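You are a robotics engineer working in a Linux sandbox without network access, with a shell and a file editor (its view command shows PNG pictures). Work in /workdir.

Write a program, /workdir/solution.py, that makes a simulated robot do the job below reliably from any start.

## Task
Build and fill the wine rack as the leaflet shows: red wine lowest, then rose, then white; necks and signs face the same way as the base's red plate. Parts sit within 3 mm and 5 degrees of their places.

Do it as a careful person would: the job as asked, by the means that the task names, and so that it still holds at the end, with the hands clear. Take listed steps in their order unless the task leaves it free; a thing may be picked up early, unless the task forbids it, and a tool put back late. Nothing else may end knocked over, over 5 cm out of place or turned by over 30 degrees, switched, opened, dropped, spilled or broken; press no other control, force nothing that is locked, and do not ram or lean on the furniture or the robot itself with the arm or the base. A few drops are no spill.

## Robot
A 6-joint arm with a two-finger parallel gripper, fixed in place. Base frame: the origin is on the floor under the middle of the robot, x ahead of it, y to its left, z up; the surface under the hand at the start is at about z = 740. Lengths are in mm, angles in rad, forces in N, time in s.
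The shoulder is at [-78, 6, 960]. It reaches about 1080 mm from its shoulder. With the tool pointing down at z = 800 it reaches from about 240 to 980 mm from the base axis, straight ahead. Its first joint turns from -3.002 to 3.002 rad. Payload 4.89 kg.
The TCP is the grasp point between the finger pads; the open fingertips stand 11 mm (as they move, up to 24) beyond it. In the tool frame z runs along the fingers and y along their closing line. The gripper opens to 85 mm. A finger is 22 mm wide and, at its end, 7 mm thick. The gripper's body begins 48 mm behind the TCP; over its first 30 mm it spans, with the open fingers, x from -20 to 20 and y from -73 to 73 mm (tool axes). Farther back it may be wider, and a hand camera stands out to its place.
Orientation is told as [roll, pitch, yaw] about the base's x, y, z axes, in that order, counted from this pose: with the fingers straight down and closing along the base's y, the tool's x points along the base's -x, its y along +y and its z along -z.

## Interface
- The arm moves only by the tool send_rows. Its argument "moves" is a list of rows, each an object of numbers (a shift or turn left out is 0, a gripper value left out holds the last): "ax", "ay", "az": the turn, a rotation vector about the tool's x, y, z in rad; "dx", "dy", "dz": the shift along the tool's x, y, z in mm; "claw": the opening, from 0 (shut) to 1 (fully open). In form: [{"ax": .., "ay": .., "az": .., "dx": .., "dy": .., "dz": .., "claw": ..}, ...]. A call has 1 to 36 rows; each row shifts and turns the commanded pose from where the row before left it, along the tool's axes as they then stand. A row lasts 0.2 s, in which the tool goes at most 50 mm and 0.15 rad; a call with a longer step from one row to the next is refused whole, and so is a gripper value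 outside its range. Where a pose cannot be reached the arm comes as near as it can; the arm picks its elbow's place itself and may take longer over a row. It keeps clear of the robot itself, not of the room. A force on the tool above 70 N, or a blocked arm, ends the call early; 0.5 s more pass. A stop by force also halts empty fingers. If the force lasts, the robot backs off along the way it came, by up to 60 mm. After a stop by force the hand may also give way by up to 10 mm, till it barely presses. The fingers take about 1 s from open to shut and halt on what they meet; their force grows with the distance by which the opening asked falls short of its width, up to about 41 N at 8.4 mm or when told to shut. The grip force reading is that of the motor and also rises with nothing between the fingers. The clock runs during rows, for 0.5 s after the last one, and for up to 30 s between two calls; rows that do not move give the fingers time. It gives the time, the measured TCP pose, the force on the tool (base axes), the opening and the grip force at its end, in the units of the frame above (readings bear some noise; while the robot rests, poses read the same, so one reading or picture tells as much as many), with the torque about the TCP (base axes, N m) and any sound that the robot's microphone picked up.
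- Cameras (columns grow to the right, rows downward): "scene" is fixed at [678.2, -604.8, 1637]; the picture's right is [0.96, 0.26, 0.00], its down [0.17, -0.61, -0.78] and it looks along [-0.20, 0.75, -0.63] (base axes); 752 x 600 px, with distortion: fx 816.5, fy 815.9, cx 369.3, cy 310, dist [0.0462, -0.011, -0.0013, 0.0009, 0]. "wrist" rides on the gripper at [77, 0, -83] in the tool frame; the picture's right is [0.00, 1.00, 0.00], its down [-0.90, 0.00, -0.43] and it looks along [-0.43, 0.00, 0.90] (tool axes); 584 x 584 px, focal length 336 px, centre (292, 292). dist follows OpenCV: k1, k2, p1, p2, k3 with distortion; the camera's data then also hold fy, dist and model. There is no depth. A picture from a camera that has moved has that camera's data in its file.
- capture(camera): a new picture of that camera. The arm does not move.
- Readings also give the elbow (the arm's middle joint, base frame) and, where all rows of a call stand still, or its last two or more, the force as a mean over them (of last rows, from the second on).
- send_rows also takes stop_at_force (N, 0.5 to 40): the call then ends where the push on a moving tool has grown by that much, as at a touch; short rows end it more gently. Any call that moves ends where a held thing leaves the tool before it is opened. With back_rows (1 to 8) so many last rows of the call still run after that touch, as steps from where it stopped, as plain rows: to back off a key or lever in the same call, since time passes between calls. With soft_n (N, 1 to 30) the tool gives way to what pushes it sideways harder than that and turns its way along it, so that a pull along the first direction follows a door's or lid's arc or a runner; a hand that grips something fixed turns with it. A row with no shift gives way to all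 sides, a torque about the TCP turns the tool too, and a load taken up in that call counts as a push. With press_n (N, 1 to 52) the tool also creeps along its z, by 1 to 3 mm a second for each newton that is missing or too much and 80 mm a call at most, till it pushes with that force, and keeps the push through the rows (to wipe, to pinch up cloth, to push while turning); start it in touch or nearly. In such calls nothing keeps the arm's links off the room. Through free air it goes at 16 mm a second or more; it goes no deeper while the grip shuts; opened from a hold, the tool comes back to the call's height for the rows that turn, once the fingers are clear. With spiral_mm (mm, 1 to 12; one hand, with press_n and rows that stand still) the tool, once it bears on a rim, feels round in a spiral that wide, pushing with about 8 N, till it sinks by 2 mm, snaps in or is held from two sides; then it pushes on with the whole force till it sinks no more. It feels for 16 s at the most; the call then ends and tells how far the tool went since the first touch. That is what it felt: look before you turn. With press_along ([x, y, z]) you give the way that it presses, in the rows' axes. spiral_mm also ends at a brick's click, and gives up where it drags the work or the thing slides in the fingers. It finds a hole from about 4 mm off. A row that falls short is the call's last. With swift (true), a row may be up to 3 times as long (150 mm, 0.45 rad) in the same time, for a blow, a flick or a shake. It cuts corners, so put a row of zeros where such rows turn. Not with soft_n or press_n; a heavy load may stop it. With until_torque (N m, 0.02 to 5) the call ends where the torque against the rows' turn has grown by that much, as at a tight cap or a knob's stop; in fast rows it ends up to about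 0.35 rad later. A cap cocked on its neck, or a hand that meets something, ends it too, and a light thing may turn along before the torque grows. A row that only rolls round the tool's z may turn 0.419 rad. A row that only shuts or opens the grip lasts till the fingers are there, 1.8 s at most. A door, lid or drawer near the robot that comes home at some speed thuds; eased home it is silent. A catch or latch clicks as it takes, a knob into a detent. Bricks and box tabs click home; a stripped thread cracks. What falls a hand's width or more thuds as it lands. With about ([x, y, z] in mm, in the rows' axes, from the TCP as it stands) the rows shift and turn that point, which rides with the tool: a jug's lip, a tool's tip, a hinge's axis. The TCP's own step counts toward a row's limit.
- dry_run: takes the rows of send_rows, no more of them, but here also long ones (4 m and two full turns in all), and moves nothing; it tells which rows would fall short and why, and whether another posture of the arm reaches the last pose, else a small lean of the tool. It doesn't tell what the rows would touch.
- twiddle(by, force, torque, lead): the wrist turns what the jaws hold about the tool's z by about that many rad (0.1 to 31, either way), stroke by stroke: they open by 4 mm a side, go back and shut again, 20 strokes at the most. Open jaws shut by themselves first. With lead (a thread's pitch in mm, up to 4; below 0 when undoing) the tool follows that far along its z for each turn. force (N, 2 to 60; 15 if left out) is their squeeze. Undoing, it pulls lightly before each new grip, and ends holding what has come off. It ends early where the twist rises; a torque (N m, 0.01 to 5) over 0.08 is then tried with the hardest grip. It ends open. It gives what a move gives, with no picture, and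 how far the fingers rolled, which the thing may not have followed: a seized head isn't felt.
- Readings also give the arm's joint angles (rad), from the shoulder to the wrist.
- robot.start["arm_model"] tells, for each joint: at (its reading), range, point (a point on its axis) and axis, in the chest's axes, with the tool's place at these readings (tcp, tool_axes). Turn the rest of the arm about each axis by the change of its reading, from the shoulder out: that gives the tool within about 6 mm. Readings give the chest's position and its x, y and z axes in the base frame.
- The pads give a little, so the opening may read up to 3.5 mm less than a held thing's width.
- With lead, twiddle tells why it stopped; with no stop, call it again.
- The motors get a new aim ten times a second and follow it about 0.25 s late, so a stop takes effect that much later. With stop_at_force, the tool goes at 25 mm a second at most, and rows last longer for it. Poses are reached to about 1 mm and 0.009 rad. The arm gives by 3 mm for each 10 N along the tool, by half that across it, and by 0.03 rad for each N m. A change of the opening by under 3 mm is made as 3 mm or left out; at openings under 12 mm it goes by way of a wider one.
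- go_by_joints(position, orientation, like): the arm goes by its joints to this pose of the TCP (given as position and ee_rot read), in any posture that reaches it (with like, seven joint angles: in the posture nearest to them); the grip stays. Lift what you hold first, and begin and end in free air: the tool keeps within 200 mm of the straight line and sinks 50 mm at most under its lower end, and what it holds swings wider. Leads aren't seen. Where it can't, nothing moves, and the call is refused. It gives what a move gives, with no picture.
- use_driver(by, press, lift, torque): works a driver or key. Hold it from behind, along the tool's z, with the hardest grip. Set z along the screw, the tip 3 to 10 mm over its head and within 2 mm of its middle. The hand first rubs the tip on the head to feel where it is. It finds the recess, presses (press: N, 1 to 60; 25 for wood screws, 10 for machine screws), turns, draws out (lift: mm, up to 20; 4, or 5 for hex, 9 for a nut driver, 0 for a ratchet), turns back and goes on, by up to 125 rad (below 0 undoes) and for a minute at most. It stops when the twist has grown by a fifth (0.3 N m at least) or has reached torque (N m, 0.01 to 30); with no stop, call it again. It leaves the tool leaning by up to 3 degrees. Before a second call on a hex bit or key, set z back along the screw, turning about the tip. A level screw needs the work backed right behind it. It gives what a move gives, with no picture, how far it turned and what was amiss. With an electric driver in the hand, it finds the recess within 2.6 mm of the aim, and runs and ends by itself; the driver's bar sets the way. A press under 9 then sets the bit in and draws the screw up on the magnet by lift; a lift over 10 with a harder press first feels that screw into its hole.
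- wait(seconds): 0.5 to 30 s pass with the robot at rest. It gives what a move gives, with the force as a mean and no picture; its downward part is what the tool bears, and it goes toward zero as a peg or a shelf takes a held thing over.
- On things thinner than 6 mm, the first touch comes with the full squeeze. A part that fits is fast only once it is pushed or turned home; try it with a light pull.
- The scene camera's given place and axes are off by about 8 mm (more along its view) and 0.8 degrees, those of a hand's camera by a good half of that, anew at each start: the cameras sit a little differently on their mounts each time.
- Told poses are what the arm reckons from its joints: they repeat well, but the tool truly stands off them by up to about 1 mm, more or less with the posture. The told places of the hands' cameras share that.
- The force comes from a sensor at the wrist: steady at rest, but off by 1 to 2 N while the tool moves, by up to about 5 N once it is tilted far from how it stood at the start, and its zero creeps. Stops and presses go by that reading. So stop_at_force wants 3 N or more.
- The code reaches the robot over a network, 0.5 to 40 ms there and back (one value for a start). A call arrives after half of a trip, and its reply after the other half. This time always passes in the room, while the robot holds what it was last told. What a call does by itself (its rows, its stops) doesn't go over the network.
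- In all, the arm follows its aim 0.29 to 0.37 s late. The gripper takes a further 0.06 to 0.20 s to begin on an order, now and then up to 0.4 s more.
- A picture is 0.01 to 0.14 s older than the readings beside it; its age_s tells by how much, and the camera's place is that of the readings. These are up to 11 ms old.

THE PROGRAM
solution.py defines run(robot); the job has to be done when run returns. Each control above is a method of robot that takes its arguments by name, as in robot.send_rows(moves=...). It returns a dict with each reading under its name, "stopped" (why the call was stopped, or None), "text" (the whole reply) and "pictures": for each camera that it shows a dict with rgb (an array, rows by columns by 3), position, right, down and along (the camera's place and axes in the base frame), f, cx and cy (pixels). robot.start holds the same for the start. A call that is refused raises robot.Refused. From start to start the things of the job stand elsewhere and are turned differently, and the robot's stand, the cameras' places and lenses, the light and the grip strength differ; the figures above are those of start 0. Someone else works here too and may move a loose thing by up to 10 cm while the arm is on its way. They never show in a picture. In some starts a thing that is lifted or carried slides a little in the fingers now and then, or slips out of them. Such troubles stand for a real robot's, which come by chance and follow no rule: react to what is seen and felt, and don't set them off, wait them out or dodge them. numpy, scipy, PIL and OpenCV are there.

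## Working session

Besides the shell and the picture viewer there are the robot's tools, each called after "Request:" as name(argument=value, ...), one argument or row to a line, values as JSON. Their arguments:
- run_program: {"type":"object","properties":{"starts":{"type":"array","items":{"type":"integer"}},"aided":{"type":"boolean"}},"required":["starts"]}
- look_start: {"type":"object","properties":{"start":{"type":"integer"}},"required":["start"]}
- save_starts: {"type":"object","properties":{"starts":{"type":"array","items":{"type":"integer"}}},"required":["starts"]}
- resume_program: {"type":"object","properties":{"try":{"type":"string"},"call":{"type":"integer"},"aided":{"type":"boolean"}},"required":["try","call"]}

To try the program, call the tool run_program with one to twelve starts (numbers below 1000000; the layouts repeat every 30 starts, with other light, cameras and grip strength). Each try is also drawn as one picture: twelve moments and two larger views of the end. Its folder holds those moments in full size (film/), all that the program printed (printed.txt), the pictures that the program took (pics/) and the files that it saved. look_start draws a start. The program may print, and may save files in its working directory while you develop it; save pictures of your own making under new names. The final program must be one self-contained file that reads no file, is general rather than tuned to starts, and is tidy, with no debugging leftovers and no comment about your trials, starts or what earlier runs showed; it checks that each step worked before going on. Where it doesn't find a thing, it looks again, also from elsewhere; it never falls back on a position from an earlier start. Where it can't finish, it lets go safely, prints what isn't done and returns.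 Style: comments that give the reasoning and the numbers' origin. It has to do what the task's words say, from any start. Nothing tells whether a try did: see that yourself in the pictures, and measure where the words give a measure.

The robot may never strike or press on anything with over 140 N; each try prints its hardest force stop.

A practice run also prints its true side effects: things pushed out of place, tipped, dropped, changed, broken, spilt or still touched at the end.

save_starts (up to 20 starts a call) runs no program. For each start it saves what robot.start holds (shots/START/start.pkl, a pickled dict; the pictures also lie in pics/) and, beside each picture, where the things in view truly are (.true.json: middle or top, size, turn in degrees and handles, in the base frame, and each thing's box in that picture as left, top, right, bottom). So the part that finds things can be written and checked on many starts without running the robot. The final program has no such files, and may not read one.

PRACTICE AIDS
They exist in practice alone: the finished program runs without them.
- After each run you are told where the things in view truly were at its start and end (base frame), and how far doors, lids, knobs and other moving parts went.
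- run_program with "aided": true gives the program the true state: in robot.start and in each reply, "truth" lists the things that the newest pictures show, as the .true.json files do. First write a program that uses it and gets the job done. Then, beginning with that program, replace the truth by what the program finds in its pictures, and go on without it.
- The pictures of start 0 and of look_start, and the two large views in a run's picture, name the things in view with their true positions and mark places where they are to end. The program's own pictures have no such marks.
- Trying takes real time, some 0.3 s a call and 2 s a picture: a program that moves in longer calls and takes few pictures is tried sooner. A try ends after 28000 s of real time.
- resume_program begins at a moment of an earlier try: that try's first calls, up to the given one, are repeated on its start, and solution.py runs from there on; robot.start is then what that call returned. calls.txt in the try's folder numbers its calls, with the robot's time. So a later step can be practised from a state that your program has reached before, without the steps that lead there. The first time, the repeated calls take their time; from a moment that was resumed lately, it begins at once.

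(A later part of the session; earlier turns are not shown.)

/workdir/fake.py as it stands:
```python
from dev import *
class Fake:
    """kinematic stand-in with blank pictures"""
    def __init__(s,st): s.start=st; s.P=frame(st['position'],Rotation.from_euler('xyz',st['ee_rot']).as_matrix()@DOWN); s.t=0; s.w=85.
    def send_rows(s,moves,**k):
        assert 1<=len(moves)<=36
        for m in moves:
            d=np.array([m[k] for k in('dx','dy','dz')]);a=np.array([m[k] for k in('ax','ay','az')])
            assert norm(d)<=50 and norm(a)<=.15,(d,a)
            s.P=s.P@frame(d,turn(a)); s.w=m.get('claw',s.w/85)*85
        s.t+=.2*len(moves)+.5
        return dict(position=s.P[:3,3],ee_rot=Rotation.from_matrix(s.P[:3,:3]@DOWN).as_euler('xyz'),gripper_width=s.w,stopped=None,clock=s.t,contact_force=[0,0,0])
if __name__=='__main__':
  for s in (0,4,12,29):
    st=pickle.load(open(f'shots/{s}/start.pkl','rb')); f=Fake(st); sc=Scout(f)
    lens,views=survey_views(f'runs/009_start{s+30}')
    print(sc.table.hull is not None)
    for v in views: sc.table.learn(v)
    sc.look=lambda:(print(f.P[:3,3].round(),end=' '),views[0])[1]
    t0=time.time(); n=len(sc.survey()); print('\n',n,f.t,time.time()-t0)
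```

```bash
cd /workdir && cat src/40_fit* src/55_hunt*
```

```text
# ---------------------------------------------------------------- fitting edges

STEP = 0.5  # pixels between the samples across an edge
# How far a pose may be expected to lie off, as a shift and a turn in level axes.
ON_TABLE = np.array([20, 20, 1e-3, 1e-6, 1e-6, 0.2])
IN_PLACE = np.array([3, 3, 3, 0.03, 0.03, 0.03])
SEATED = np.array([3, 3, 1e-3, 1e-6, 1e-6, 0.03])
SWAY = np.array([0.3] * 3 + [0.001] * 3)  # the told poses' error, from posture to posture


class Trace:
    """The picture's contrast across a thing's expected edges."""

    def __init__(self, view, thing, others, reach):
        self.view, self.thing = view, thing
        points, along = thing.outline(view.eye, 4 / view.f)
        seen = view.sees(points, [t for t in others if t is not thing], 0.5)
        points, along = points[seen], along[seen]
        seen = ~thing.hides(view.eye, points + (5.0 if thing.is_bottle else 1.5) * unit(view.eye - points), -0.3)
        points, along = points[seen], along[seen]
        self.points, self.along = points, along
        self.pixels = pixels = view.pixels(points)
        tangent = unit(view.pixels(points + along) - pixels)
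        self.normal = normal = tangent[:, ::-1] * [1, -1]
        # Pixels across the edge for each mm that its point moves.
        depth = (points - view.eye) @ view.pose[:3, 2]
        slant = np.sum(normal * (pixels - view.centre), 1) / view.f
        self.pull = np.c_[normal, -slant] @ view.pose[:3, :3].T * (view.f / depth)[:, None]
        # Two edges under 3 pixels apart blur into each other.
        apart = pixels[None] - pixels[:, None]
        aside = np.abs(np.einsum("ijk,ik->ij", apart, normal))
        beside = np.abs(np.einsum("ijk,ik->ij", apart, tangent)) < 2.5
        self.clean = ~(beside & (aside > 0.5) & (aside < 2.8) & (np.abs(tangent @ tangent.T) > 0.8)).any(1)
        half = int(reach / STEP) + 1
        self.offsets = np.arange(-half, half + 1) * STEP
        wide = np.arange(-half - 1, half + 2) * STEP
        line = pixels[:, None] + normal[:, None] * wide[:, None]
        colours = sum(view.sample(view.smooth, line + k * tangent[:, None]) for k in (-1.2, 0, 1.2)) / 3
        self.slope = norm(colours[:, 2:] - colours[:, :-2]) * (view.sample(view.free, line[:, 1:-1]) > 0)
        # Contrast counts relative to the brightness, and levels off, so that dark parts count as well.
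        floor = 1.5 + 0.035 * norm(colours[:, 1:-1])
        self.contrast = self.slope ** 2 / (self.slope ** 2 + floor ** 2)

    def lever(self, origin):
        """Pixels across each edge for a shift and a turn about the origin."""
        return np.c_[self.pull, np.cross(self.points - origin, self.pull)]

    def peaks(self, width):
        """Where the edges truly are (pixels off), and how much each one counts."""
        slope = self.slope
        top = (slope[:, 1:-1] >= slope[:, :-2]) & (slope[:, 1:-1] > slope[:, 2:])
        merit = top * np.sqrt(slope[:, 1:-1]) * np.exp(-0.5 * (self.offsets[1:-1] / width) ** 2)
        rows, best = np.arange(len(slope)), merit.argmax(1) + 1
        a, b, c = slope[rows, best - 1], slope[rows, best], slope[rows, best + 1]
        offset = self.offsets[best] + STEP * 0.5 * (a - c) / np.minimum(a - 2 * b + c, -1e-6)
        found = top[rows, best - 1] & (a > 0) & (c > 0)
        return np.where(found, offset, 0), found * self.contrast[rows, best]


def moved(pose, twist, origin):
    """The pose after a turn about the origin and a shift, both in base axes."""
    axes = turn(twist[3:])
    return frame(origin + twist[:3] + axes @ (pose[:3, 3] - origin), axes @ pose[:3, :3])


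def snap(group, views, others, ranges, axes):
    """Moves a rigid group to where its edges have the most contrast.

    `ranges` maps up to three of the six freedoms (in `axes`) to how far each is
    searched. All edges move together, so a neighbouring edge can't lead astray.
    """
    origin = np.mean([t.middle for t in group], 0)
    near = min(norm(v.eye - origin) for v in views)
    span = sum(r * (1 if k < 3 else 120) for k, r in ranges.items())
    traces = [Trace(v, t, others, min(span * v.f / near, 45) + 2) for v in views for t in group]
    traces = [t for t in traces if len(t.points)]
    if not traces:
        return
    pixel = near / views[0].f  # mm
    grids = [np.linspace(-r, r, 2 * int(np.clip(r * (1 if k < 3 else 100) / pixel / 1.2, 1, 12)) + 1)
             for k, r in ranges.items()]
    tries = np.zeros((np.prod([len(g) for g in grids]), 6), np.float32)
    tries[:, list(ranges)] = list(itertools.product(*grids))
    tries = tries @ np.kron(np.eye(2), axes.T).astype(np.float32)
    score = np.zeros(len(tries))
    for trace in traces:
        worth = cv2.GaussianBlur((trace.contrast * trace.slope ** 0.25).astype(np.float32), (7, 1), 1.2)
        column = trace.lever(origin).astype(np.float32) @ tries.T / STEP + len(trace.offsets) // 2
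        column = np.clip(column + 0.5, 0, len(trace.offsets) - 1).astype(np.int32)
        score += np.take_along_axis(worth, column, 1).sum(0)
    for thing in group:
        thing.pose = moved(thing.pose, tries[score.argmax()].astype(float), origin)


def refine(groups, views, others, spread, axes=np.eye(3), lens=None, widths=(2.5, 1.5, 1.0)):
    """Least-squares fit of rigid groups of things to their edges in the views.

    `spread` holds each group to its present pose, along `axes`. With `lens`, the
    camera's mount and each view's own small error are fitted as well.
    """
    count = len(groups) + (1 + len(views) if lens else 0)
    into = np.kron(np.eye(2), axes)
    stiffness = np.zeros((6 * count, 6 * count))
    total = np.zeros((count, 6))
    for k in range(count):
        block = (into @ np.diag(spread ** -2.0) @ into.T if k < len(groups)
                 else np.diag((MOUNT_SPREAD if k == len(groups) else SWAY) ** -2.0))
        stiffness[6 * k:6 * k + 6, 6 * k:6 * k + 6] = block
    if lens:
        total[len(groups)] = np.r_[lens.offset[:3, 3], turn_of(lens.offset[:3, :3])]
    for width in widths:
        origins = [np.mean([t.middle for t in group], 0) for group in groups]
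        terms = []
        for (g, group), (v, view) in itertools.product(enumerate(groups), enumerate(views)):
            for thing in group:
                trace = Trace(view, thing, others, 2 * width + 1)
                if len(trace.points) < 3:
                    continue
                offset, weight = trace.peaks(width)
                lever, blocks = trace.lever(origins[g]), [g]
                if lens:
                    camera = -trace.lever(view.eye) @ np.kron(np.eye(2), view.pose[:3, :3])
                    lever, blocks = np.c_[lever, camera, camera], [g, len(groups), len(groups) + 1 + v]
                index = (6 * np.array(blocks)[:, None] + np.arange(6)).ravel()
                terms.append((index, lever, offset, weight * np.where(trace.clean, 1, 0.05)))
        step = np.zeros(6 * count)
        for scale in np.array([1, 0.5, 0.3, 0.3]) * width:  # outliers lose their weight step by step
            left, right = stiffness.copy(), -stiffness @ total.ravel()
            for index, lever, offset, weight in terms:
                weight = weight / (1 + ((offset - lever @ step[index]) / scale) ** 2) ** 2
                left[np.ix_(index, index)] += lever.T @ (lever * weight[:, None])
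                right[index] += lever.T @ (weight * offset)
            step = np.linalg.solve(left, right)
        step = step.reshape(count, 6)
        total += step
        for group, twist, origin in zip(groups, step, origins):
            for thing in group:
                thing.pose = moved(thing.pose, twist, origin)
        if lens:
            lens.offset = twist_frame(total[len(groups)])
            for view, twist in zip(views, total[len(groups) + 1:]):
                view.sway = twist_frame(twist)


def support(thing, views, others):
    """The share of a thing's edges that show where expected, and how many were checked.

    Lengthwise and crosswise edges count half each: a part that has moved along
    itself still has its long edges in place.
    """
    hits, lengthwise = [], []
    for view in views:
        trace = Trace(view, thing, others, 3)
        if len(trace.points):
            offset, weight = trace.peaks(1.0)
            allowed = np.maximum(0.9, 0.6 * norm(trace.pull))
            hits.append(((np.abs(offset) < allowed) & (weight > 0.3))[trace.clean])
            lengthwise.append((np.abs(trace.along @ thing.pose[:3, 2 if thing.is_bottle else 0]) > 0.5)[trace.clean])
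    if not hits:
        return 0.0, 0
    hits, lengthwise = np.concatenate(hits), np.concatenate(lengthwise)
    shares = [hits[pick].mean() for pick in (lengthwise, ~lengthwise) if pick.sum() >= 3]
    return (float(np.mean(shares)) if shares else 0.0), len(hits)


# ---------------------------------------------------------------- finding what has fallen

FREE = np.array([10, 10, 10, 0.1, 0.1, 0.1])  # the spread for a thing that may lean on others
SURE = 0.15  # so much more support is asked of a pose that was picked from very many
# The hunt's stages: poses kept, rounds, the size of a random step in mm, and the pictures' blur in pixels.
STAGES = [(160, 5, 14.0, 5.0), (60, 7, 8.0, 3.0), (24, 9, 4.0, 1.5), (10, 10, 2.0, 0.7)]


@functools.lru_cache(maxsize=None)
def wire_model(kind):
    """A part about its middle: points on its edges, each with a direction and the normals of
    its two faces; which of those edges are creases; and points inside of it."""
    thing = Thing(kind, np.eye(4))
    if thing.is_bottle:  # twelve facets round the axis
        profile = BOTTLE_SIDE[[0, 2, 3, 5, 6, 10, 11]]
        out = [np.array([np.cos(a), np.sin(a), 0]) for a in np.radians(np.arange(0, 390, 15))]
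        edges = [(r * out[k] + z * EZ, s * out[k] + w * EZ, out[k - 1], out[k + 1])
                 for k in range(1, 25, 2) for (z, r), (w, s) in zip(profile, profile[1:])]
        edges += [(r * out[k - 1] + z * EZ, r * out[k + 1] + z * EZ, out[k], face)
                  for k in range(1, 25, 2) for z, r, face in ((1, 24, -EZ), (187, CAP_R, EZ))]
        edges = np.array(edges)
    else:
        edges = PRISMS[kind][0].edges
    length = np.cumsum(norm(edges[:, 1] - edges[:, 0]))
    marks = np.arange(0, length[-1], 11.0)
    index = np.searchsorted(length, marks)
    a, b, first, second = edges[index].transpose(1, 0, 2)
    middle = (thing.low + thing.high) / 2
    points = b - unit(b - a) * (length[index] - marks)[:, None] - middle
    inner = box_points(thing.low + 4, thing.high - 4, 22)
    inner = inner[thing.distance(inner) < -1] if not thing.is_bottle else np.array(
        [(x * r, y * r, z) for z, r in ((8, 21), (40, 21), (70, 21), (100, 21), (155, 9), (180, 9))
         for x, y in ((1, 0), (0, 1), (-1, 0), (0, -1))])
    parts = (points, unit(b - a), first, second, inner - middle)
    return [part.astype(np.float32) for part in parts] + [np.sum(first * second, 1) < 0.8]


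class Clues:
    """What a view shows that the known things do not account for."""

    def __init__(self, view, table, known, kind):
        self.view = view
        across, down = [cv2.Sobel(view.smooth, -1, *way, ksize=1) / 2 for way in ((1, 0), (0, 1))]
        xx, yy, xy = np.sum(across * across, 2), np.sum(down * down, 2), np.sum(across * down, 2)
        # Edges as vectors of twice their angle, which can be blurred; their contrast levels off as in Trace.
        edges = np.dstack([xx - yy, 2 * xy]) / (xx + yy + (2.5 + 0.05 * norm(view.smooth)) ** 2)[..., None]
        covered, told, top = np.zeros((3,) + view.free.shape, np.uint8)
        for thing in known:
            pixels = view.pixels(thing.outline(view.eye, 8 / view.f)[0])
            pixels = pixels[pixels[:, 0] > -1e4].round().astype(np.int32)
            if len(pixels):
                cv2.fillConvexPoly(told if thing.kind == "leaflet" else covered, cv2.convexHull(pixels), 1)
            for x, y in Trace(view, thing, known, 1).pixels:
                cv2.circle(told, (round(x), round(y)), 2, 1, -1)
        covered = cv2.dilate(covered | told, np.ones((3, 3)))
        ground = view.on_plane(np.dstack(np.indices(top.shape)[::-1])[::4, ::4], table.z)[..., :2]
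        on_table = np.array([table.inside(p) > 0 for p in ground[::2, ::2].reshape(-1, 2)], np.uint8)
        on_table = cv2.resize(on_table.reshape(ground[::2, ::2].shape[:2]), top.shape[::-1])
        bare = table.likeness(view, "table")
        like = table.likeness(view, "cap" if kind in WINES else kind)
        solid = np.where(covered, 0.2 * like, 0.5 * like + 0.5 * (1 - bare) * on_table) - 1.5 * bare
        self.seeds = np.argwhere((cv2.blur(solid * view.free, (5, 5)) + 0.3 * norm(edges) * (1 - told) * like) > 0.4)[:, ::-1]
        self.maps = np.dstack([edges * (1 - told)[..., None], 1 - covered, solid]).astype(np.float32) * view.free[..., None]

    def blur(self, width):
        self.blurred = cv2.GaussianBlur(self.maps, (0, 0), width)
        self.blurred[..., :2] *= np.hypot(1, width / 1.5)  # an edge keeps its height as it widens

    def score(self, axes, middles, model):
        """How well each of many poses accounts for the clues."""
        points, along, first, second, inner, crease = model
        view = self.view
        pose = view.pose.astype(np.float32)
        eye = np.einsum("nji,nj->ni", axes, pose[:3, 3] - middles)
        facing = [eye @ normal.T > np.sum(normal * points, 1) for normal in (first, second)]
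        shown = (facing[0] ^ facing[1]) | (facing[0] & crease)
        into, origin = pose[:3, :3].T @ axes, ((middles - pose[:3, 3]) @ pose[:3, :3])[..., None]
        local, way = into @ np.vstack([points, inner]).T + origin, into @ along.T
        flat = local[:, :2] / np.maximum(local[:, 2:], 50)
        values = view.sample(self.blurred, flat.transpose(0, 2, 1) * view.f + view.centre.astype(np.float32))
        x, y = (way[:, :2] - flat[..., :len(points)] * way[:, 2:]).transpose(1, 0, 2)
        edge = values[:, :len(points)]
        match = ((y * y - x * x) * edge[..., 0] - 2 * x * y * edge[..., 1]) / (x * x + y * y + 0.1)
        # An edge that is missing counts against a pose only where nothing known could hide it.
        return np.sum(shown * (match * (0.6 + 0.4 * edge[..., 2]) - 0.2 * edge[..., 2]), 1) / 60 + values[:, len(points):, 3].mean(1)


def settled(axes, middles, kind, table):
    """Keeps poses out of the table; returns their middles and how high they float."""
    lowest = (axes[:, 2] @ wire_model(kind)[0].T).min(1) + middles[:, 2] - table.z
    return middles - np.minimum(lowest, 0)[:, None] * EZ.astype(np.float32), np.maximum(lowest, 0)


def first_poses(clues, kind, table, random, count=5000):
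    """Random poses over the unexplained patches; most lie flat, or lean on a long edge."""
    spots = np.vstack([c.view.on_plane(c.seeds, table.z + 20) for c in clues])
    spots = spots[random.integers(len(spots), size=count)]
    quarter = random.choice([0, 1, 1, 1, -1, -1, -1, 2], count) * np.pi / 2
    roll = np.where(random.random(count) < 0.55, quarter, random.uniform(-np.pi, np.pi, count))
    pitch = random.normal(0, 0.2, count) * (random.random(count) < 0.3)
    axes = Rotation.from_euler("xyz", np.c_[roll, pitch, random.uniform(-np.pi, np.pi, count)]).as_matrix()
    middles = spots + axes[:, :, 0] * random.uniform(-80, 80, (count, 1))
    middles[:, 2] = table.z - 200
    axes = axes @ turn(EY * np.pi / 2) if kind in WINES else axes
    middles = settled(axes, middles, kind, table)[0]
    middles[:, 2] += random.uniform(0, 45, count) * (random.random(count) < 0.15)
    return axes.astype(np.float32), middles.astype(np.float32)


def hunt(table, views, kind, known, random):
    """The likeliest poses of a part that may lie or lean in any way, by random trials that are bred on."""
    clues = [Clues(view, table, known, kind) for view in views]
    if sum(len(c.seeds) for c in clues) < 100:
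        return []
    model, size = wire_model(kind), Thing(kind, np.eye(4))
    half = (size.high - size.low) / 2
    # A step turns the part so that its farthest edge moves about as far as a shift would take it.
    scale = np.r_[np.sqrt(half / 40), 1 / np.sqrt(half @ half - half ** 2)]
    if size.is_bottle:
        scale[5] = 0

    def rate(axes, middles):
        middles, height = settled(axes, middles, kind, table)
        return middles, sum(c.score(axes, middles, model) for c in clues) - 0.004 * len(clues) * np.sqrt(10 * height)

    axes, middles = first_poses(clues, kind, table, random)
    for keep, rounds, step, blur in STAGES:
        for c in clues:
            c.blur(blur)
        middles, scores = rate(axes, middles)
        picked = []
        for k in np.argsort(-scores):  # the best, but not twice the same
            if len(picked) < keep and not any(
                    (norm(middles[picked] - middles[k]) < step) & (np.einsum("nij,ij->n", axes[picked], axes[k]) > 2.9)):
                picked.append(k)
        axes, middles, scores = axes[picked], middles[picked], scores[picked]
        for _ in range(rounds):
            steps = random.normal(0, step, (len(picked), 14, 6)) * scale * (random.random((len(picked), 14, 6)) < 0.45)
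            steps[:, 0, 3:], steps[:, 1, 3:] = np.pi * EX, np.pi * EY  # turned over, a part looks much the same
            steps[:, :2, :3] = 0
            new_axes = axes[:, None] @ Rotation.from_rotvec(steps[..., 3:].reshape(-1, 3)).as_matrix().reshape(-1, 14, 3, 3)
            new_middles = middles[:, None] + np.einsum("nij,nkj->nki", axes, steps[..., :3])
            new_axes = new_axes.reshape(-1, 3, 3).astype(np.float32)
            new_middles, new_scores = rate(new_axes, new_middles.reshape(-1, 3).astype(np.float32))
            best = new_scores.reshape(-1, 14).argmax(1) + 14 * np.arange(len(picked))
            better = new_scores[best] > scores
            for old, new in ((axes, new_axes), (middles, new_middles), (scores, new_scores)):
                old[better] = new[best[better]]
    centre = frame(-(size.low + size.high) / 2)
    return [(scores[k], Thing(kind, frame(middles[k], turn(turn_of(axes[k]))) @ centre)) for k in np.argsort(-scores)]


def square(thing, table):
    """Sets a fitted pose squarely on the table if it is that, within the fit's error."""
    if thing.kind == "side board" and thing.pose[2, 2] < 0:  # it is the same either way up
        thing.pose = thing.pose @ upside_down(thing)
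    up = thing.pose[2, :3]
    k = np.abs(up).argmax()
    rest = thing.resting(unit(up * [1, 1, 0]) if thing.is_bottle and k < 2 else np.eye(3)[k] * np.sign(up[k]))
    level = Thing(thing.kind, level_frame(*thing.middle[:2], table.z, yaw_of(thing.pose @ inverse(rest))) @ rest)
    thing.level = norm(level.corners() - thing.corners()).max() < (4.0 if thing.is_bottle else 2.5)
    if thing.level:
        thing.pose = level.pose


def upside_down(thing):
    return frame(thing.high[2] * EZ, turn(EX * np.pi))


def find_fallen(table, views, wanted, known, random):
    """The part of a wanted kind that shows best, however it lies; None if none does."""
    best, best_merit = None, 0.0
    for kind in {WINES[0] if kind in WINES else kind for kind in wanted if kind not in ("base", "leaflet")}:
        guesses = hunt(table, views, kind, known, random)
        for score, thing in guesses[:6]:
            if score < max(1.2, 0.6 * guesses[0][0]):  # a part in one view scores about 1
                break
            refine([[thing]], views, known, FREE, widths=(3, 2, 1.2, 1))
            share = support(thing, views, known)[0]
            print("   hunt", kind, round(float(score), 1), round(share, 2), thing.middle.round())  #DEV
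            if share > needed_support(thing) + SURE and not any(overlap(thing, t) or overlap(t, thing) for t in known):
                if share + score / 50 > best_merit:
                    best, best_merit = thing, share + score / 50
    if best and best.is_bottle:  # a colour that is not missing would be a misreading
        best.kind = wine_in(best.pose, table, views, known, [kind for kind in wanted if kind in WINES])
    if best:
        square(best, table)
    return best
```

```bash
cd /workdir && cat src/60_arm* b1.py b4.py; cat ed.py wrap.py
```

```text
# ---------------------------------------------------------------- moving the arm

ROW = np.array([46.0, 0.138])  # a row's shift and turn, a little under the limits of 50 mm and 0.15 rad
MAX_ROWS = 36


class Setback(Exception):
    """A step went wrong in a way that another try may mend; `place` is where things may have changed."""

    def __init__(self, message, place=None):
        super().__init__(message)
        self.place = place


def eased(poses, pace):
    """Runs of row poses along a path, each of which starts and ends slowly and fits a call."""
    steps = np.array([gap(a, b) for a, b in zip(poses, poses[1:])])
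    length = np.r_[0, np.cumsum((steps / ROW).max(1) + 1e-6)] / pace
    count = int(np.ceil(length[-1] / (MAX_ROWS - 4)))
    rows = np.arange(np.ceil(length[-1] / count) + 2)
    speed = np.minimum(np.minimum(rows + 1, len(rows) - rows), 3)
    runs = []
    for k in range(count):
        marks = np.interp((k + np.cumsum(speed) / speed.sum()) * length[-1] / count, length, range(len(poses)))
        before = np.minimum(marks.astype(int), len(poses) - 2)
        runs.append([blend(poses[i], poses[i + 1], mark - i) for i, mark in zip(before, marks)])
    return runs


class Arm:
    """Turns poses into rows."""

    def __init__(self, robot):
        self.robot, self.reading = robot, robot.start
        # Rows add to the commanded pose, which no reading tells. It is taken to be the
        # measured one, so that errors cannot add up, unless something holds the tool back.
        self.aim = self.pose

    @property
    def pose(self):
        return frame(self.reading["position"], Rotation.from_euler("xyz", self.reading["ee_rot"]).as_matrix() @ DOWN)

    @property
    def joints(self):
        return np.delete(self.reading["joint angles"], 2)  # the third of the seven stands still

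    @property
    def opening(self):
        return float(np.clip(self.reading["gripper_width"], 0, MAX_OPENING))

    @property
    def force(self):
        return np.array(self.reading["contact_force"])

    @property
    def leans(self):
        """Whether a link touched something in the last call: the wrist's force sensor can't feel that."""
        return "leant on" in self.reading["text"]

    def send(self, poses, opening=None, **options):
        """One call through these poses; returns why it was stopped, or None."""
        rows = []
        for a, b in zip([self.aim] + poses, poses):
            step = inverse(a) @ b
            rows.append(dict(zip(("dx", "dy", "dz", "ax", "ay", "az"),
                                 map(float, [*step[:3, 3], *turn_of(step[:3, :3])]))))
        if opening is not None:
            rows[0]["claw"] = opening / MAX_OPENING
        leant = self.leans
        self.reading = self.robot.send_rows(moves=rows, **options)
        held_back = gap(self.pose, poses[-1])[0] > 2.5 and "out of reach" not in self.reading["text"]
        self.aim = poses[-1] if held_back and not self.reading["stopped"] else self.pose
        return "a link touched something" if self.leans and not leant else self.reading["stopped"]

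    def follow(self, legs, opening=None, pace=1.0):
        """Goes along legs (lists of poses) through free air, slowing down between them; says if it arrived."""
        calls, last = [[]], self.aim
        for leg in legs:
            for run in eased([last] + leg, pace):
                if len(calls[-1]) + len(run) >= MAX_ROWS:
                    calls.append([])
                calls[-1] += run
            last = leg[-1]
        calls[-1].append(last)  # a still row, so that a picture finds the arm at rest
        for poses in calls:
            stopped, opening = self.send(poses, opening), None
            if stopped:
                raise Setback(f"the arm was stopped: {stopped}", self.pose[:3, 3])
            if np.any(np.greater(gap(self.pose, poses[-1]), (6, 0.05))):
                print("SHORT", self.joints.round(2), [line for line in self.reading["text"].split("\n") if "reach" in line], np.round(gap(self.pose, poses[-1]), 2))  #DEV
                return False
        return True

    def line(self, goal, pace=0.6):
        if not self.follow([[goal]], None, pace):
            raise Setback("the arm fell short of its aim")

    def feel(self, goal, step=5.0, force=5.0):
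        """Goes straight toward the goal till something resists; returns why it stopped, or None."""
        start = self.aim
        shift, angle = gap(start, goal)
        count = int(np.clip(np.ceil(max(shift / step, angle / 0.03)), 1, MAX_ROWS))
        return self.send([blend(start, goal, (k + 1) / count) for k in range(count)], stop_at_force=force)

    def grip(self, opening):
        """Drives the fingers; the second row covers the gripper's delay of up to 0.6 s."""
        self.send([self.aim] * 2, opening)

    def look(self, lens):
        return View(self.robot.capture(camera="wrist")["pictures"]["wrist"], self.opening, lens)


from dev import *
E=pickle.load(open('lay/held.pkl','rb'))
def view_of(r): return restore(r)[2]
def unmask(v):
    rows=np.arange(v.free.shape[0]); edge=v.pixels(apply(v.tool,[20,0,-52.0]))[1]
    v.free=np.pad(np.ones(np.subtract(v.free.shape,4),np.uint8),2); v.free[int(max(edge,0)):]=0
def m_old(v,part):
    axes=v.tool[:3,:3]; expected=part.pose; fits=[]
    for ranges in ({}, {0: 14, 2: 12, 4: 0.12}, {0: 24, 2: 18, 4: 0.3}):
        part.pose = expected
        if ranges: snap([part], [v], [], ranges, axes)
        refine([[part]], [v], [], IN_HAND, axes, widths=(4, 2.5, 1.5, 1))
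        fits.append((support(part, [v], [])[0] - 0.05 * len(fits), part.pose))
        if fits[-1][0] > needed_support(part) + 0.25: break
    s,part.pose=max(fits,key=lambda f:f[0]); return s
def m_un(v,part): unmask(v); return m_old(v,part)
def m_prior(v,part): return 1
def evaluate(m,verbose=False,sel=lambda e:True):
    rows=[]
    for i,e in enumerate(E):
        if not e['done'] or not sel(e): continue
        load=e['prior']
        for r in e['caps']:
            v=view_of(r); part=Thing(e['kind'],v.tool@load); s=m(v,part); load=inverse(v.tool)@part.pose
        base=[P for k,P,b,f in e['after'][-1]['things'] if k=='base'][0]
        pred=Thing(e['kind'],inverse(base)@e['hand']@load); fin=Thing(e['kind'],e['final'])
        err=pred.middle-fin.middle; tilt=pred.pose[2,2]
        rows.append([*err,tilt*100,s,e['g'],WINES.index(e['kind']),i])
        if verbose: print(i,e['d'],e['kind'][:3],e['g'],err.round(1),round(tilt,3),round(s,2))
    return np.array(rows)
def report(name,A):
    def rs(x): return f'{np.median(x):5.2f}±{1.48*np.median(np.abs(x-np.median(x))):4.2f}({np.abs(x).max():4.1f})'
    print(name)
    for lab,s in [('all',A[:,5]>=0),('g0',A[:,5]==0),('g.4',A[:,5]==.4),('g1.2',A[:,5]==1.2),('g2',A[:,5]==2),('red',A[:,6]==0),('clear',A[:,6]>0)]:
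        if s.any(): print(f'  {lab:6}{s.sum():4} x',rs(A[s,0]),'y',rs(A[s,1]),'z',rs(A[s,2]),'tilt',rs(A[s,3]),'share',np.percentile(A[s,4],[0,10,50]).round(2))
if __name__=='__main__':
    for name in sys.argv[1:]: report(name,evaluate(globals()[name]))
from b1 import *
def mk(share,twice,good):
  def m(v,part):
    unmask(v); axes=v.tool[:3,:3]; expected=part.pose; fits=[]; along=expected[:3,2]; mid=part.middle
    for slid,ranges in [(0,{})]+[(s,{0:12,2:12,4:0.12}) for s in (0,-18,18,-36,36)]+[(0,{0:24,2:18,4:.3})]:
        part.pose=shifted(expected,slid*along)
        if ranges: snap([part],[v],[],ranges,axes)
        refine([[part]],[v],[],IN_HAND,axes,widths=(6,4,2.5,1.5,1) if twice else (4,2.5,1.5,1))
        fits.append((support(part,[v],[])[0]-0.05*bool(ranges),part.pose))
        if max(f[0] for f in fits)>good: break
    s,part.pose=max(fits,key=lambda f:f[0])
    slid=(part.middle-mid)@along
    if abs(slid)<3: part.pose=shifted(part.pose,-share*slid*along)
    return s
  return m
for a in eval(sys.argv[1]):
    A=evaluate(mk(*a)); report(str(a),A); print('   rms y',np.sqrt(np.mean((A[:,1]-.35)**2)).round(2),(np.abs(A[:,1]-.35)>1.3).sum())
def sub(f,a,b,n=1):
    f='/workdir/src/'+[x for x in __import__('os').listdir('/workdir/src') if x.startswith(f)][0]
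    s=open(f).read(); assert s.count(a)>=1,(f,a); assert n==0 or s.count(a)==n,(f,a,s.count(a)); open(f,'w').write(s.replace(a,b))
def cut(f,a,b,new):
    f='/workdir/src/'+[x for x in __import__('os').listdir('/workdir/src') if x.startswith(f)][0]
    s=open(f).read(); i=s.index(a); j=s.index(b,i) if b else len(s); open(f,'w').write(s[:i]+new+s[j:])


# ---- DEV wrapper
import pickle as _pk, time as _tm, traceback as _tb
np.set_printoptions(precision=3, suppress=True, linewidth=200, legacy="1.25")
_run, _print, _B = run, print, Builder
_log, _cur = open("log.txt", "w"), {}
def print(*a, **k):
    _print(*a, file=_log); _log.flush()
    if not str(a[0]).startswith(" "): _print(*a)
class Builder(_B):
    def __init__(self, robot):
        super().__init__(robot); _cur["b"] = self
def _state():
    b = _cur.get("b")
    if b is None: return None
    return dict(things=[(t.kind, t.pose.copy(), b.built.get(t), t.faced) for t in b.things], load=b.load and (b.load[0].kind, b.load[1].copy()),
                lens=(b.lens.offset.copy(), b.lens.doubt), hull=b.table.hull, tone=b.table.tone,
                level=[t.level for t in b.things], move=b.move and b.move.grasp and (b.move.goal, b.move.place, tuple(b.move.grasp)))
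class _R:
    def __init__(self, r): self.r, self.start, self.Refused, self.n, self.f = r, r.start, r.Refused, 0, open("rec.pkl", "wb"); self.last = r.start
    def __getattr__(self, name):
        def call(**k):
            st = _state(); out = getattr(self.r, name)(**k); self.n += 1
            rec = dict(n=self.n, name=name, state=st)
            if name == "capture":
                p = dict(out["pictures"][k["camera"]]); p["rgb"] = cv2.imencode(".png", np.ascontiguousarray(p["rgb"]))[1]
                rec.update(picture=p, opening=self.last["gripper_width"]); _print("  #", self.n, file=_log)
            else:
                self.last = out; rec.update(args=k, reading={a: b for a, b in out.items() if a != "pictures"})
                if out["stopped"]: _print("  #", self.n, "stopped:", out["stopped"], file=_log)
            _pk.dump(rec, self.f); self.f.flush()
            return out
        return call
def run(robot):
    t0 = _tm.time()
    try: _run(_R(robot))
    except Exception: print("CRASH " + _tb.format_exc()[-700:])
    print("real s", round(_tm.time() - t0), "cpu", round(_tm.process_time()))
```

```bash
cd /workdir && cp -r src src_v3 && cat src/50_find*
```

```text
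# ---------------------------------------------------------------- finding the parts

# A tone is (log G/R, log G/B, log G) less the table's, which cancels the camera's
# cast and the light's strength. Each top face's tone, and its spread, as pictured:
TONES = {
    "base": ((-0.37, 0.29, 0.25), (0.08, 0.14, 0.35)),
    "oak rail": ((-0.38, 0.30, 0.15), (0.08, 0.14, 0.35)),
    "dark rail": ((-0.41, 0.12, -0.53), (0.11, 0.16, 0.42)),
    "side board": ((-0.22, 0.12, 0.68), (0.08, 0.10, 0.28)),
    "red sign": ((-0.82, -0.20, -0.62), (0.25, 0.10, 0.45)),
    "black sign": ((-0.13, -0.11, -0.62), (0.06, 0.08, 0.45)),
    "red wine": ((-1.25, -0.19, -0.70), (0.30, 0.10, 0.45)),
    "rose wine": ((-0.64, -0.27, 0.30), (0.14, 0.08, 0.30)),
    "white wine": ((-0.23, 0.80, 0.70), (0.08, 0.28, 0.30)),
    "leaflet": ((-0.16, -0.07, 0.50), (0.06, 0.07, 0.35)),
}
# A cap's glossy top can look paler than it is, so the wine is told by the bottle's shoulder.
SHOULDERS = {"red wine": (-0.02, 0.16, -0.73), "rose wine": (-0.39, 0.02, 0.13), "white wine": (-0.16, 0.17, 0.33)}
STOCK = {"base": 1, "oak rail": 3, "dark rail": 3, "side board": 6, "red sign": 1, "black sign": 1,
         "red wine": 2, "rose wine": 2, "white wine": 2, "leaflet": 1}


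def raw_tones(view):
    log = np.log(view.smooth + 3)  # the 3 keeps the grain of black pixels in bounds
    return np.dstack([log[..., 1] - log[..., 0], log[..., 1] - log[..., 2], log[..., 1]])


def wide_patches(view, mask):
    return cv2.morphologyEx(mask * view.free, cv2.MORPH_OPEN, np.ones((13, 13))) > 0


class Table:
    """The table top, as far as it has been seen: height, tone and outline."""

    def __init__(self, z, point):
        self.z, self.tone, self.samples = z, None, []
        self.leeway = 0.0  # how far the hand may go beyond the fence
        self.outline(point[:2] + np.eye(3, 2))

    def learn(self, view):
        """A warm or cool cast leaves the sum of the two colour ratios alone, about 0.3 for the green top.

        Wood and walls have a like sum, but are redder by 0.2 or more.
        """
        tones = cv2.blur(raw_tones(view), (5, 5))
        green = wide_patches(view, (tones[..., :2].sum(2) > 0.18) & (tones[..., 0] > -0.15) & (tones[..., 2] > 3.7))
        if green.any():
            usual = np.percentile(tones[green, 0], 80) if self.tone is None else self.tone[0]
            green = wide_patches(view, green & (tones[..., 0] > usual - 0.1))
        green = green[::6, ::6]
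        if not green.any():
            return
        self.samples.append(tones[::6, ::6][green])
        self.tone = np.median(np.vstack(self.samples), 0)
        points = view.on_plane(np.argwhere(green)[:, ::-1] * 6, self.z)[:, :2]
        points = points[norm(points - view.eye[:2]) < 900]  # farther rays graze too flatly
        self.outline(np.vstack([points, self.hull]))

    def outline(self, points):
        """Sets the outline, and a fence of half-planes round it and the robot's place: walls may stand beyond."""
        self.hull = cv2.convexHull(points.astype(np.float32))[:, 0]
        angles = np.linspace(0, 2 * np.pi, 12, endpoint=False)
        ring = HUB[:2] + 480 * np.c_[np.cos(angles), np.sin(angles)]
        corners = cv2.approxPolyDP(cv2.convexHull(np.vstack([ring, self.hull]).astype(np.float32)), 8, True)[:, 0]
        inward = unit(np.roll(corners, -1, 0) - corners)[:, ::-1] * [-1, 1]
        inward *= np.sign(np.sum(inward * (HUB[:2] - corners), 1))[:, None]
        self.fence = inward, np.sum(inward * corners, 1)

    def inside(self, point):
        """How far a point lies within the outline."""
        return cv2.pointPolygonTest(self.hull, (float(point[0]), float(point[1])), True)

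    def likeness(self, view, kind):
        """For each pixel, from 0 to 1, how well it matches a kind's tone (or the table's)."""
        raw = raw_tones(view)
        tones = raw - self.tone.astype(np.float32)
        grain = 1.2 * np.exp(-raw[..., 2])
        if kind == "table":  # shadows and the glow of wood nearby change its tone a little
            off = np.minimum(tones[..., 0], 0) ** 2 + 0.3 * (np.maximum(tones[..., 0], 0) ** 2 + tones[..., 1] ** 2)
            return np.exp(-0.5 * off / (0.035 + grain) ** 2) * (tones[..., 2] > -1.3) * (tones[..., 2] < 0.6)
        wanted = np.array([TONES[k] for k in (WINES if kind == "cap" else [kind])], np.float32)
        match = np.max([np.exp(-0.5 * np.sum(((tones - tone) / spread) ** 2, -1)) for tone, spread in wanted], 0)
        match = np.minimum(1.6 * match, 1)
        if kind == "leaflet":  # its drawings count as paper
            match = cv2.morphologyEx(match, cv2.MORPH_CLOSE, np.ones((21, 21)))
        return match


class Plan:
    """A grid over a part of the table, on which the views are laid over each other."""

    def __init__(self, table, views, low, high, cell=2.0):
        self.table, self.views, self.low, self.cell = table, views, np.asarray(low), cell
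        self.places = np.dstack(np.meshgrid(np.arange(low[0], high[0], cell), np.arange(low[1], high[1], cell)))
        self.bare = [table.likeness(v, "table") * v.free for v in views]

    def layer(self, kind, height):
        """Where a level face of this kind's tone may lie at this height, from 0 to 1.

        Only a face at that very height shows in the same cell from every side;
        and nothing is in a cell through which some view sees the table.
        """
        total, count, bare = np.zeros((3,) + self.places.shape[:2], np.float32)
        points = np.dstack([self.places, np.full(self.places.shape[:2], self.table.z + height)])
        for view, table in zip(self.views, self.bare):
            pixels = view.pixels(points)
            steep = ((view.eye[2] - points[..., 2]) / norm(view.eye - points)) ** 6  # least is hidden from above
            weight = view.sample(view.free, pixels) * steep
            total += weight * view.sample(self.table.likeness(view, kind), pixels)
            count += weight
            bare = np.maximum(bare, view.sample(table, pixels))
        return total / (count + 1e-3) * (1 - 0.7 * bare)

    def spots(self, layer, inner, outer, yaws, apart):
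        """Places (score, x, y, yaw) where the layer is high at `inner` and low at `outer`.

        The probes come in groups, one for each side of the shape; each side must show.
        """
        pad = int(np.abs(outer).max() * 1.5 / self.cell) + 2
        padded = np.pad(layer, pad)
        centres = np.argwhere(cv2.blur(layer, (3, 3)) > 0.2)
        index = (centres + pad) @ [padded.shape[1], 1]
        best, best_yaw = np.zeros((2, len(centres)))
        for yaw in yaws:
            cells = np.round(np.array([inner, outer]) @ turn(EZ * yaw)[:2, :2].T / self.cell).astype(int)
            values = padded.ravel()[index[:, None, None, None] + cells @ [1, padded.shape[1]]].mean(-1)
            sides = values[:, 0] - values[:, 1]
            score = (sides.mean(1) + sides.min(1)) / 2
            best_yaw[score > best] = yaw
            best = np.maximum(best, score)
        places, found = self.places[tuple(centres.T)], []
        while len(best) and best.max() > 0.08 and len(found) < 12:
            k = best.argmax()
            found.append((best[k], *places[k], best_yaw[k]))
            off = (places - places[k]) @ turn(EZ * best_yaw[k])[:2, :2]
            best[(np.abs(off) < apart).all(1)] = 0
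        return found


def box_probes(a, b, inset=4.0, count=9):
    """Probes just inside and just outside the four sides of a rectangle of half sizes a and b."""
    share = np.linspace(-1, 1, count)
    rings = []
    for step in (-inset, inset + 1):
        long = np.c_[share * (a - inset), np.full(count, b + step)]
        short = np.c_[np.full(count, a + step), share * (b - inset)]
        rings.append([long, -long, short, -short])
    return np.array(rings)


def ring_probes(inner, outer):
    angles = np.linspace(0, 2 * np.pi, 16, endpoint=False).reshape(4, 4)
    return np.multiply.outer([inner, outer], np.dstack([np.cos(angles), np.sin(angles)]))


def bar_guesses(plan, kind):
    """Scored guesses at bars that stand upright, or at the base."""
    length, thick, tall = Thing(kind, np.eye(4)).high
    height = {"base": PLATE, "oak rail": 31.0, "dark rail": 40.0}.get(kind, tall)  # the tops' mean heights
    size = np.array([length, thick])
    spots = plan.spots(plan.layer(kind, height), *box_probes(*size), np.radians(np.arange(0, 180, 2)), size * 0.8 + 6)
    return [(score, Thing(kind, level_frame(x, y, plan.table.z, yaw))) for score, x, y, yaw in spots]


def leaflet_guesses(plan):
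    """Only its lower edge lies on the table, and the rest hides what is behind: so that edge is sought."""
    edge = np.c_[np.linspace(-200, 200, 15), np.zeros(15)].reshape(3, 5, 2)
    ends = np.c_[np.full(5, 212), np.linspace(-15, 5, 5)]
    inner = [*edge + [0, -14], ends - [12, 0], (ends - [12, 0]) * [-1, 1]]
    outer = [*edge + [0, -36], ends + [22, 0], (ends + [22, 0]) * [-1, 1]]
    spots = plan.spots(plan.layer("leaflet", 6.0), inner, outer, np.radians(np.arange(0, 360, 3)), 100)
    found = [(score, Thing("leaflet", level_frame(x, y, plan.table.z, yaw) @ frame((0, -25, 0))))
             for score, x, y, yaw in spots[:5]]
    refine([[thing] for _, thing in found], plan.views, [], ON_TABLE, widths=(9, 6, 4))  # the probes leave 15 mm open
    return found


def wine_in(pose, table, views, others, kinds=WINES):
    """Which of the kinds of wine a bottle at this pose holds."""
    z, angle = np.meshgrid(np.arange(104.0, 129, 6), np.linspace(0, 2 * np.pi, 12, endpoint=False))
    radius = np.interp(z, *BOTTLE_SIDE.T) - 3
    points = apply(pose, np.dstack([radius * np.cos(angle), radius * np.sin(angle), z]).reshape(-1, 3))
    tones = np.vstack([v.sample(raw_tones(v), v.pixels(points[v.sees(points, others)])) for v in views])
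    tone = np.median(tones, 0) - table.tone if len(tones) else 0
    return min(kinds, key=lambda kind: norm((tone - np.array(SHOULDERS[kind])) * [1, 1, 0.4]))


def bottle_guesses(plan, others):
    """Scored guesses at standing bottles, found by their caps."""
    spots = plan.spots(plan.layer("cap", BOTTLE_LENGTH - 6), *ring_probes(CAP_R - 5, CAP_R + 8), [0.0], 40)
    poses = [(score, level_frame(x, y, plan.table.z, 0)) for score, x, y, _ in spots]
    return [(score, Thing(wine_in(pose, plan.table, plan.views, others), pose)) for score, pose in poses]


def overlap(a, b):
    core = apply(a.pose, a.low + (a.high - a.low) * np.array(
        list(itertools.product(np.linspace(0.05, 0.95, 19), (0.2, 0.5, 0.8), (0.1, 0.4)))))
    return (b.distance(core) < -1).mean() > 0.08


def needed_support(thing):
    """Midway between the shares of edges that show at a right and at a wrong pose; glass and the base show fewer."""
    return 0.46 if thing.is_bottle or thing.kind == "base" else 0.57


def find(table, views, wanted, known, low, high, lens=None):
    """Finds upright things of the wanted kinds (a count for each) between two corners of the table."""
    fine, coarse = Plan(table, views, low, high), Plan(table, views, low, high, 4.0)
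    tries = bottle_guesses(fine, known) if set(wanted) & set(WINES) else []
    for kind in [kind for kind in wanted if kind not in WINES]:
        if kind == "leaflet":
            tries += leaflet_guesses(coarse)
        else:
            tries += bar_guesses(coarse if kind == "base" else fine, kind)
    tries = [thing for score, thing in sorted(tries, key=lambda guess: -guess[0])
             if score > 0.2 and thing.kind in wanted and table.inside(thing.middle) > 0]
    found = []
    for _ in range(5):  # where the best guess fails the check, the next best gets its turn
        new = []
        for thing in tries:
            if (sum(t.kind == thing.kind for t in found + new) < wanted[thing.kind]
                    and not any(overlap(thing, t) or overlap(t, thing) for t in known + found + new)):
                new.append(thing)
        if not new:
            break
        tries = [t for t in tries if t not in new]
        refine([[t] for t in found + new], views, known + found + new, ON_TABLE, lens=lens, widths=(3, 2, 1.2, 1))
        found += [t for t in new if support(t, views, known + found + new)[0] > needed_support(t)]
    return found


def face_marks(table, thing, views, others):
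    """How strongly the -y and the +y face show the red plate or the lettering (1 is the threshold).

    None stands for a face that no view shows well enough.
    """
    is_base = thing.kind == "base"
    x, z = np.meshgrid(np.arange(-54.0, 55, 1.5), (6.0, 9.0, 12.0) if is_base else np.arange(9, thing.high[2] - 4, 2))
    marks = []
    for side in (-1, 1):
        points = apply(thing.pose, np.dstack([x, np.full(x.shape, side * thing.high[1]), z]))
        normal, values = side * thing.pose[:3, 1], []
        for view in views:
            toward = view.eye - points.mean((0, 1))
            if normal @ unit(toward) * view.f / norm(toward) < 0.25:  # pixels for each mm up the face
                continue
            rows = view.sees(points.reshape(-1, 3), [t for t in others if t is not thing], 2).reshape(x.shape).all(1)
            if rows.mean() < 0.65:
                continue
            tones = view.sample(raw_tones(view), view.pixels(points[rows])) - table.tone
            if is_base:  # wood and table have about 0 in this measure, the plate about 0.9
                values.append(-np.median(tones[..., :2].sum(-1)) / 0.4)
            else:  # letters ripple the brightness along their line
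                values.append((tones[..., 2] - cv2.blur(tones[..., 2], (9, 1))).std(1).max() / 0.075)
        marks.append(float(np.median(values)) if values else None)
    return marks
```

```bash
cd /workdir && cat st.py && python st.py runs/023_start160 2>&1 | tail -30; cat runs/023_start160/printed.txt | tail; ls runs/023_start160
```

```text
from fake import *
import t10
def planner_at(d,n=None):
    R=records(d); n=n or max(R); st=R[n]['state']
    s=pickle.load(open('shots/0/start.pkl','rb')); b=Builder(Fake(s)); b.table.outline(st['hull']); b.table.tone=st['tone']
    for (k,P,bl,f),l in zip(st['things'],st['level']):
        t=Thing(k,P); t.faced=f; t.level=l; b.things.append(t)
        if bl is not None: b.built[t]=bl
    b.arm.reading=next(R[k]['reading'] for k in range(n,0,-1) if R[k]['name']!='capture')
    return b
if __name__=='__main__':
    b=planner_at(sys.argv[1],int(sys.argv[2]) if len(sys.argv)>2 else None)
    t0=time.time(); m=b.choose(b.steps_left()); print(time.time()-t0,m.cost,m.part and m.part.kind,m.grasp,m.goal)
    if m.cost<np.inf: print(m.part.pose)
    print(t10.sim(b))
Still running in the background as job /tmp/bash_jobs.1000/cfc1d509acdf (pid 8237).
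```

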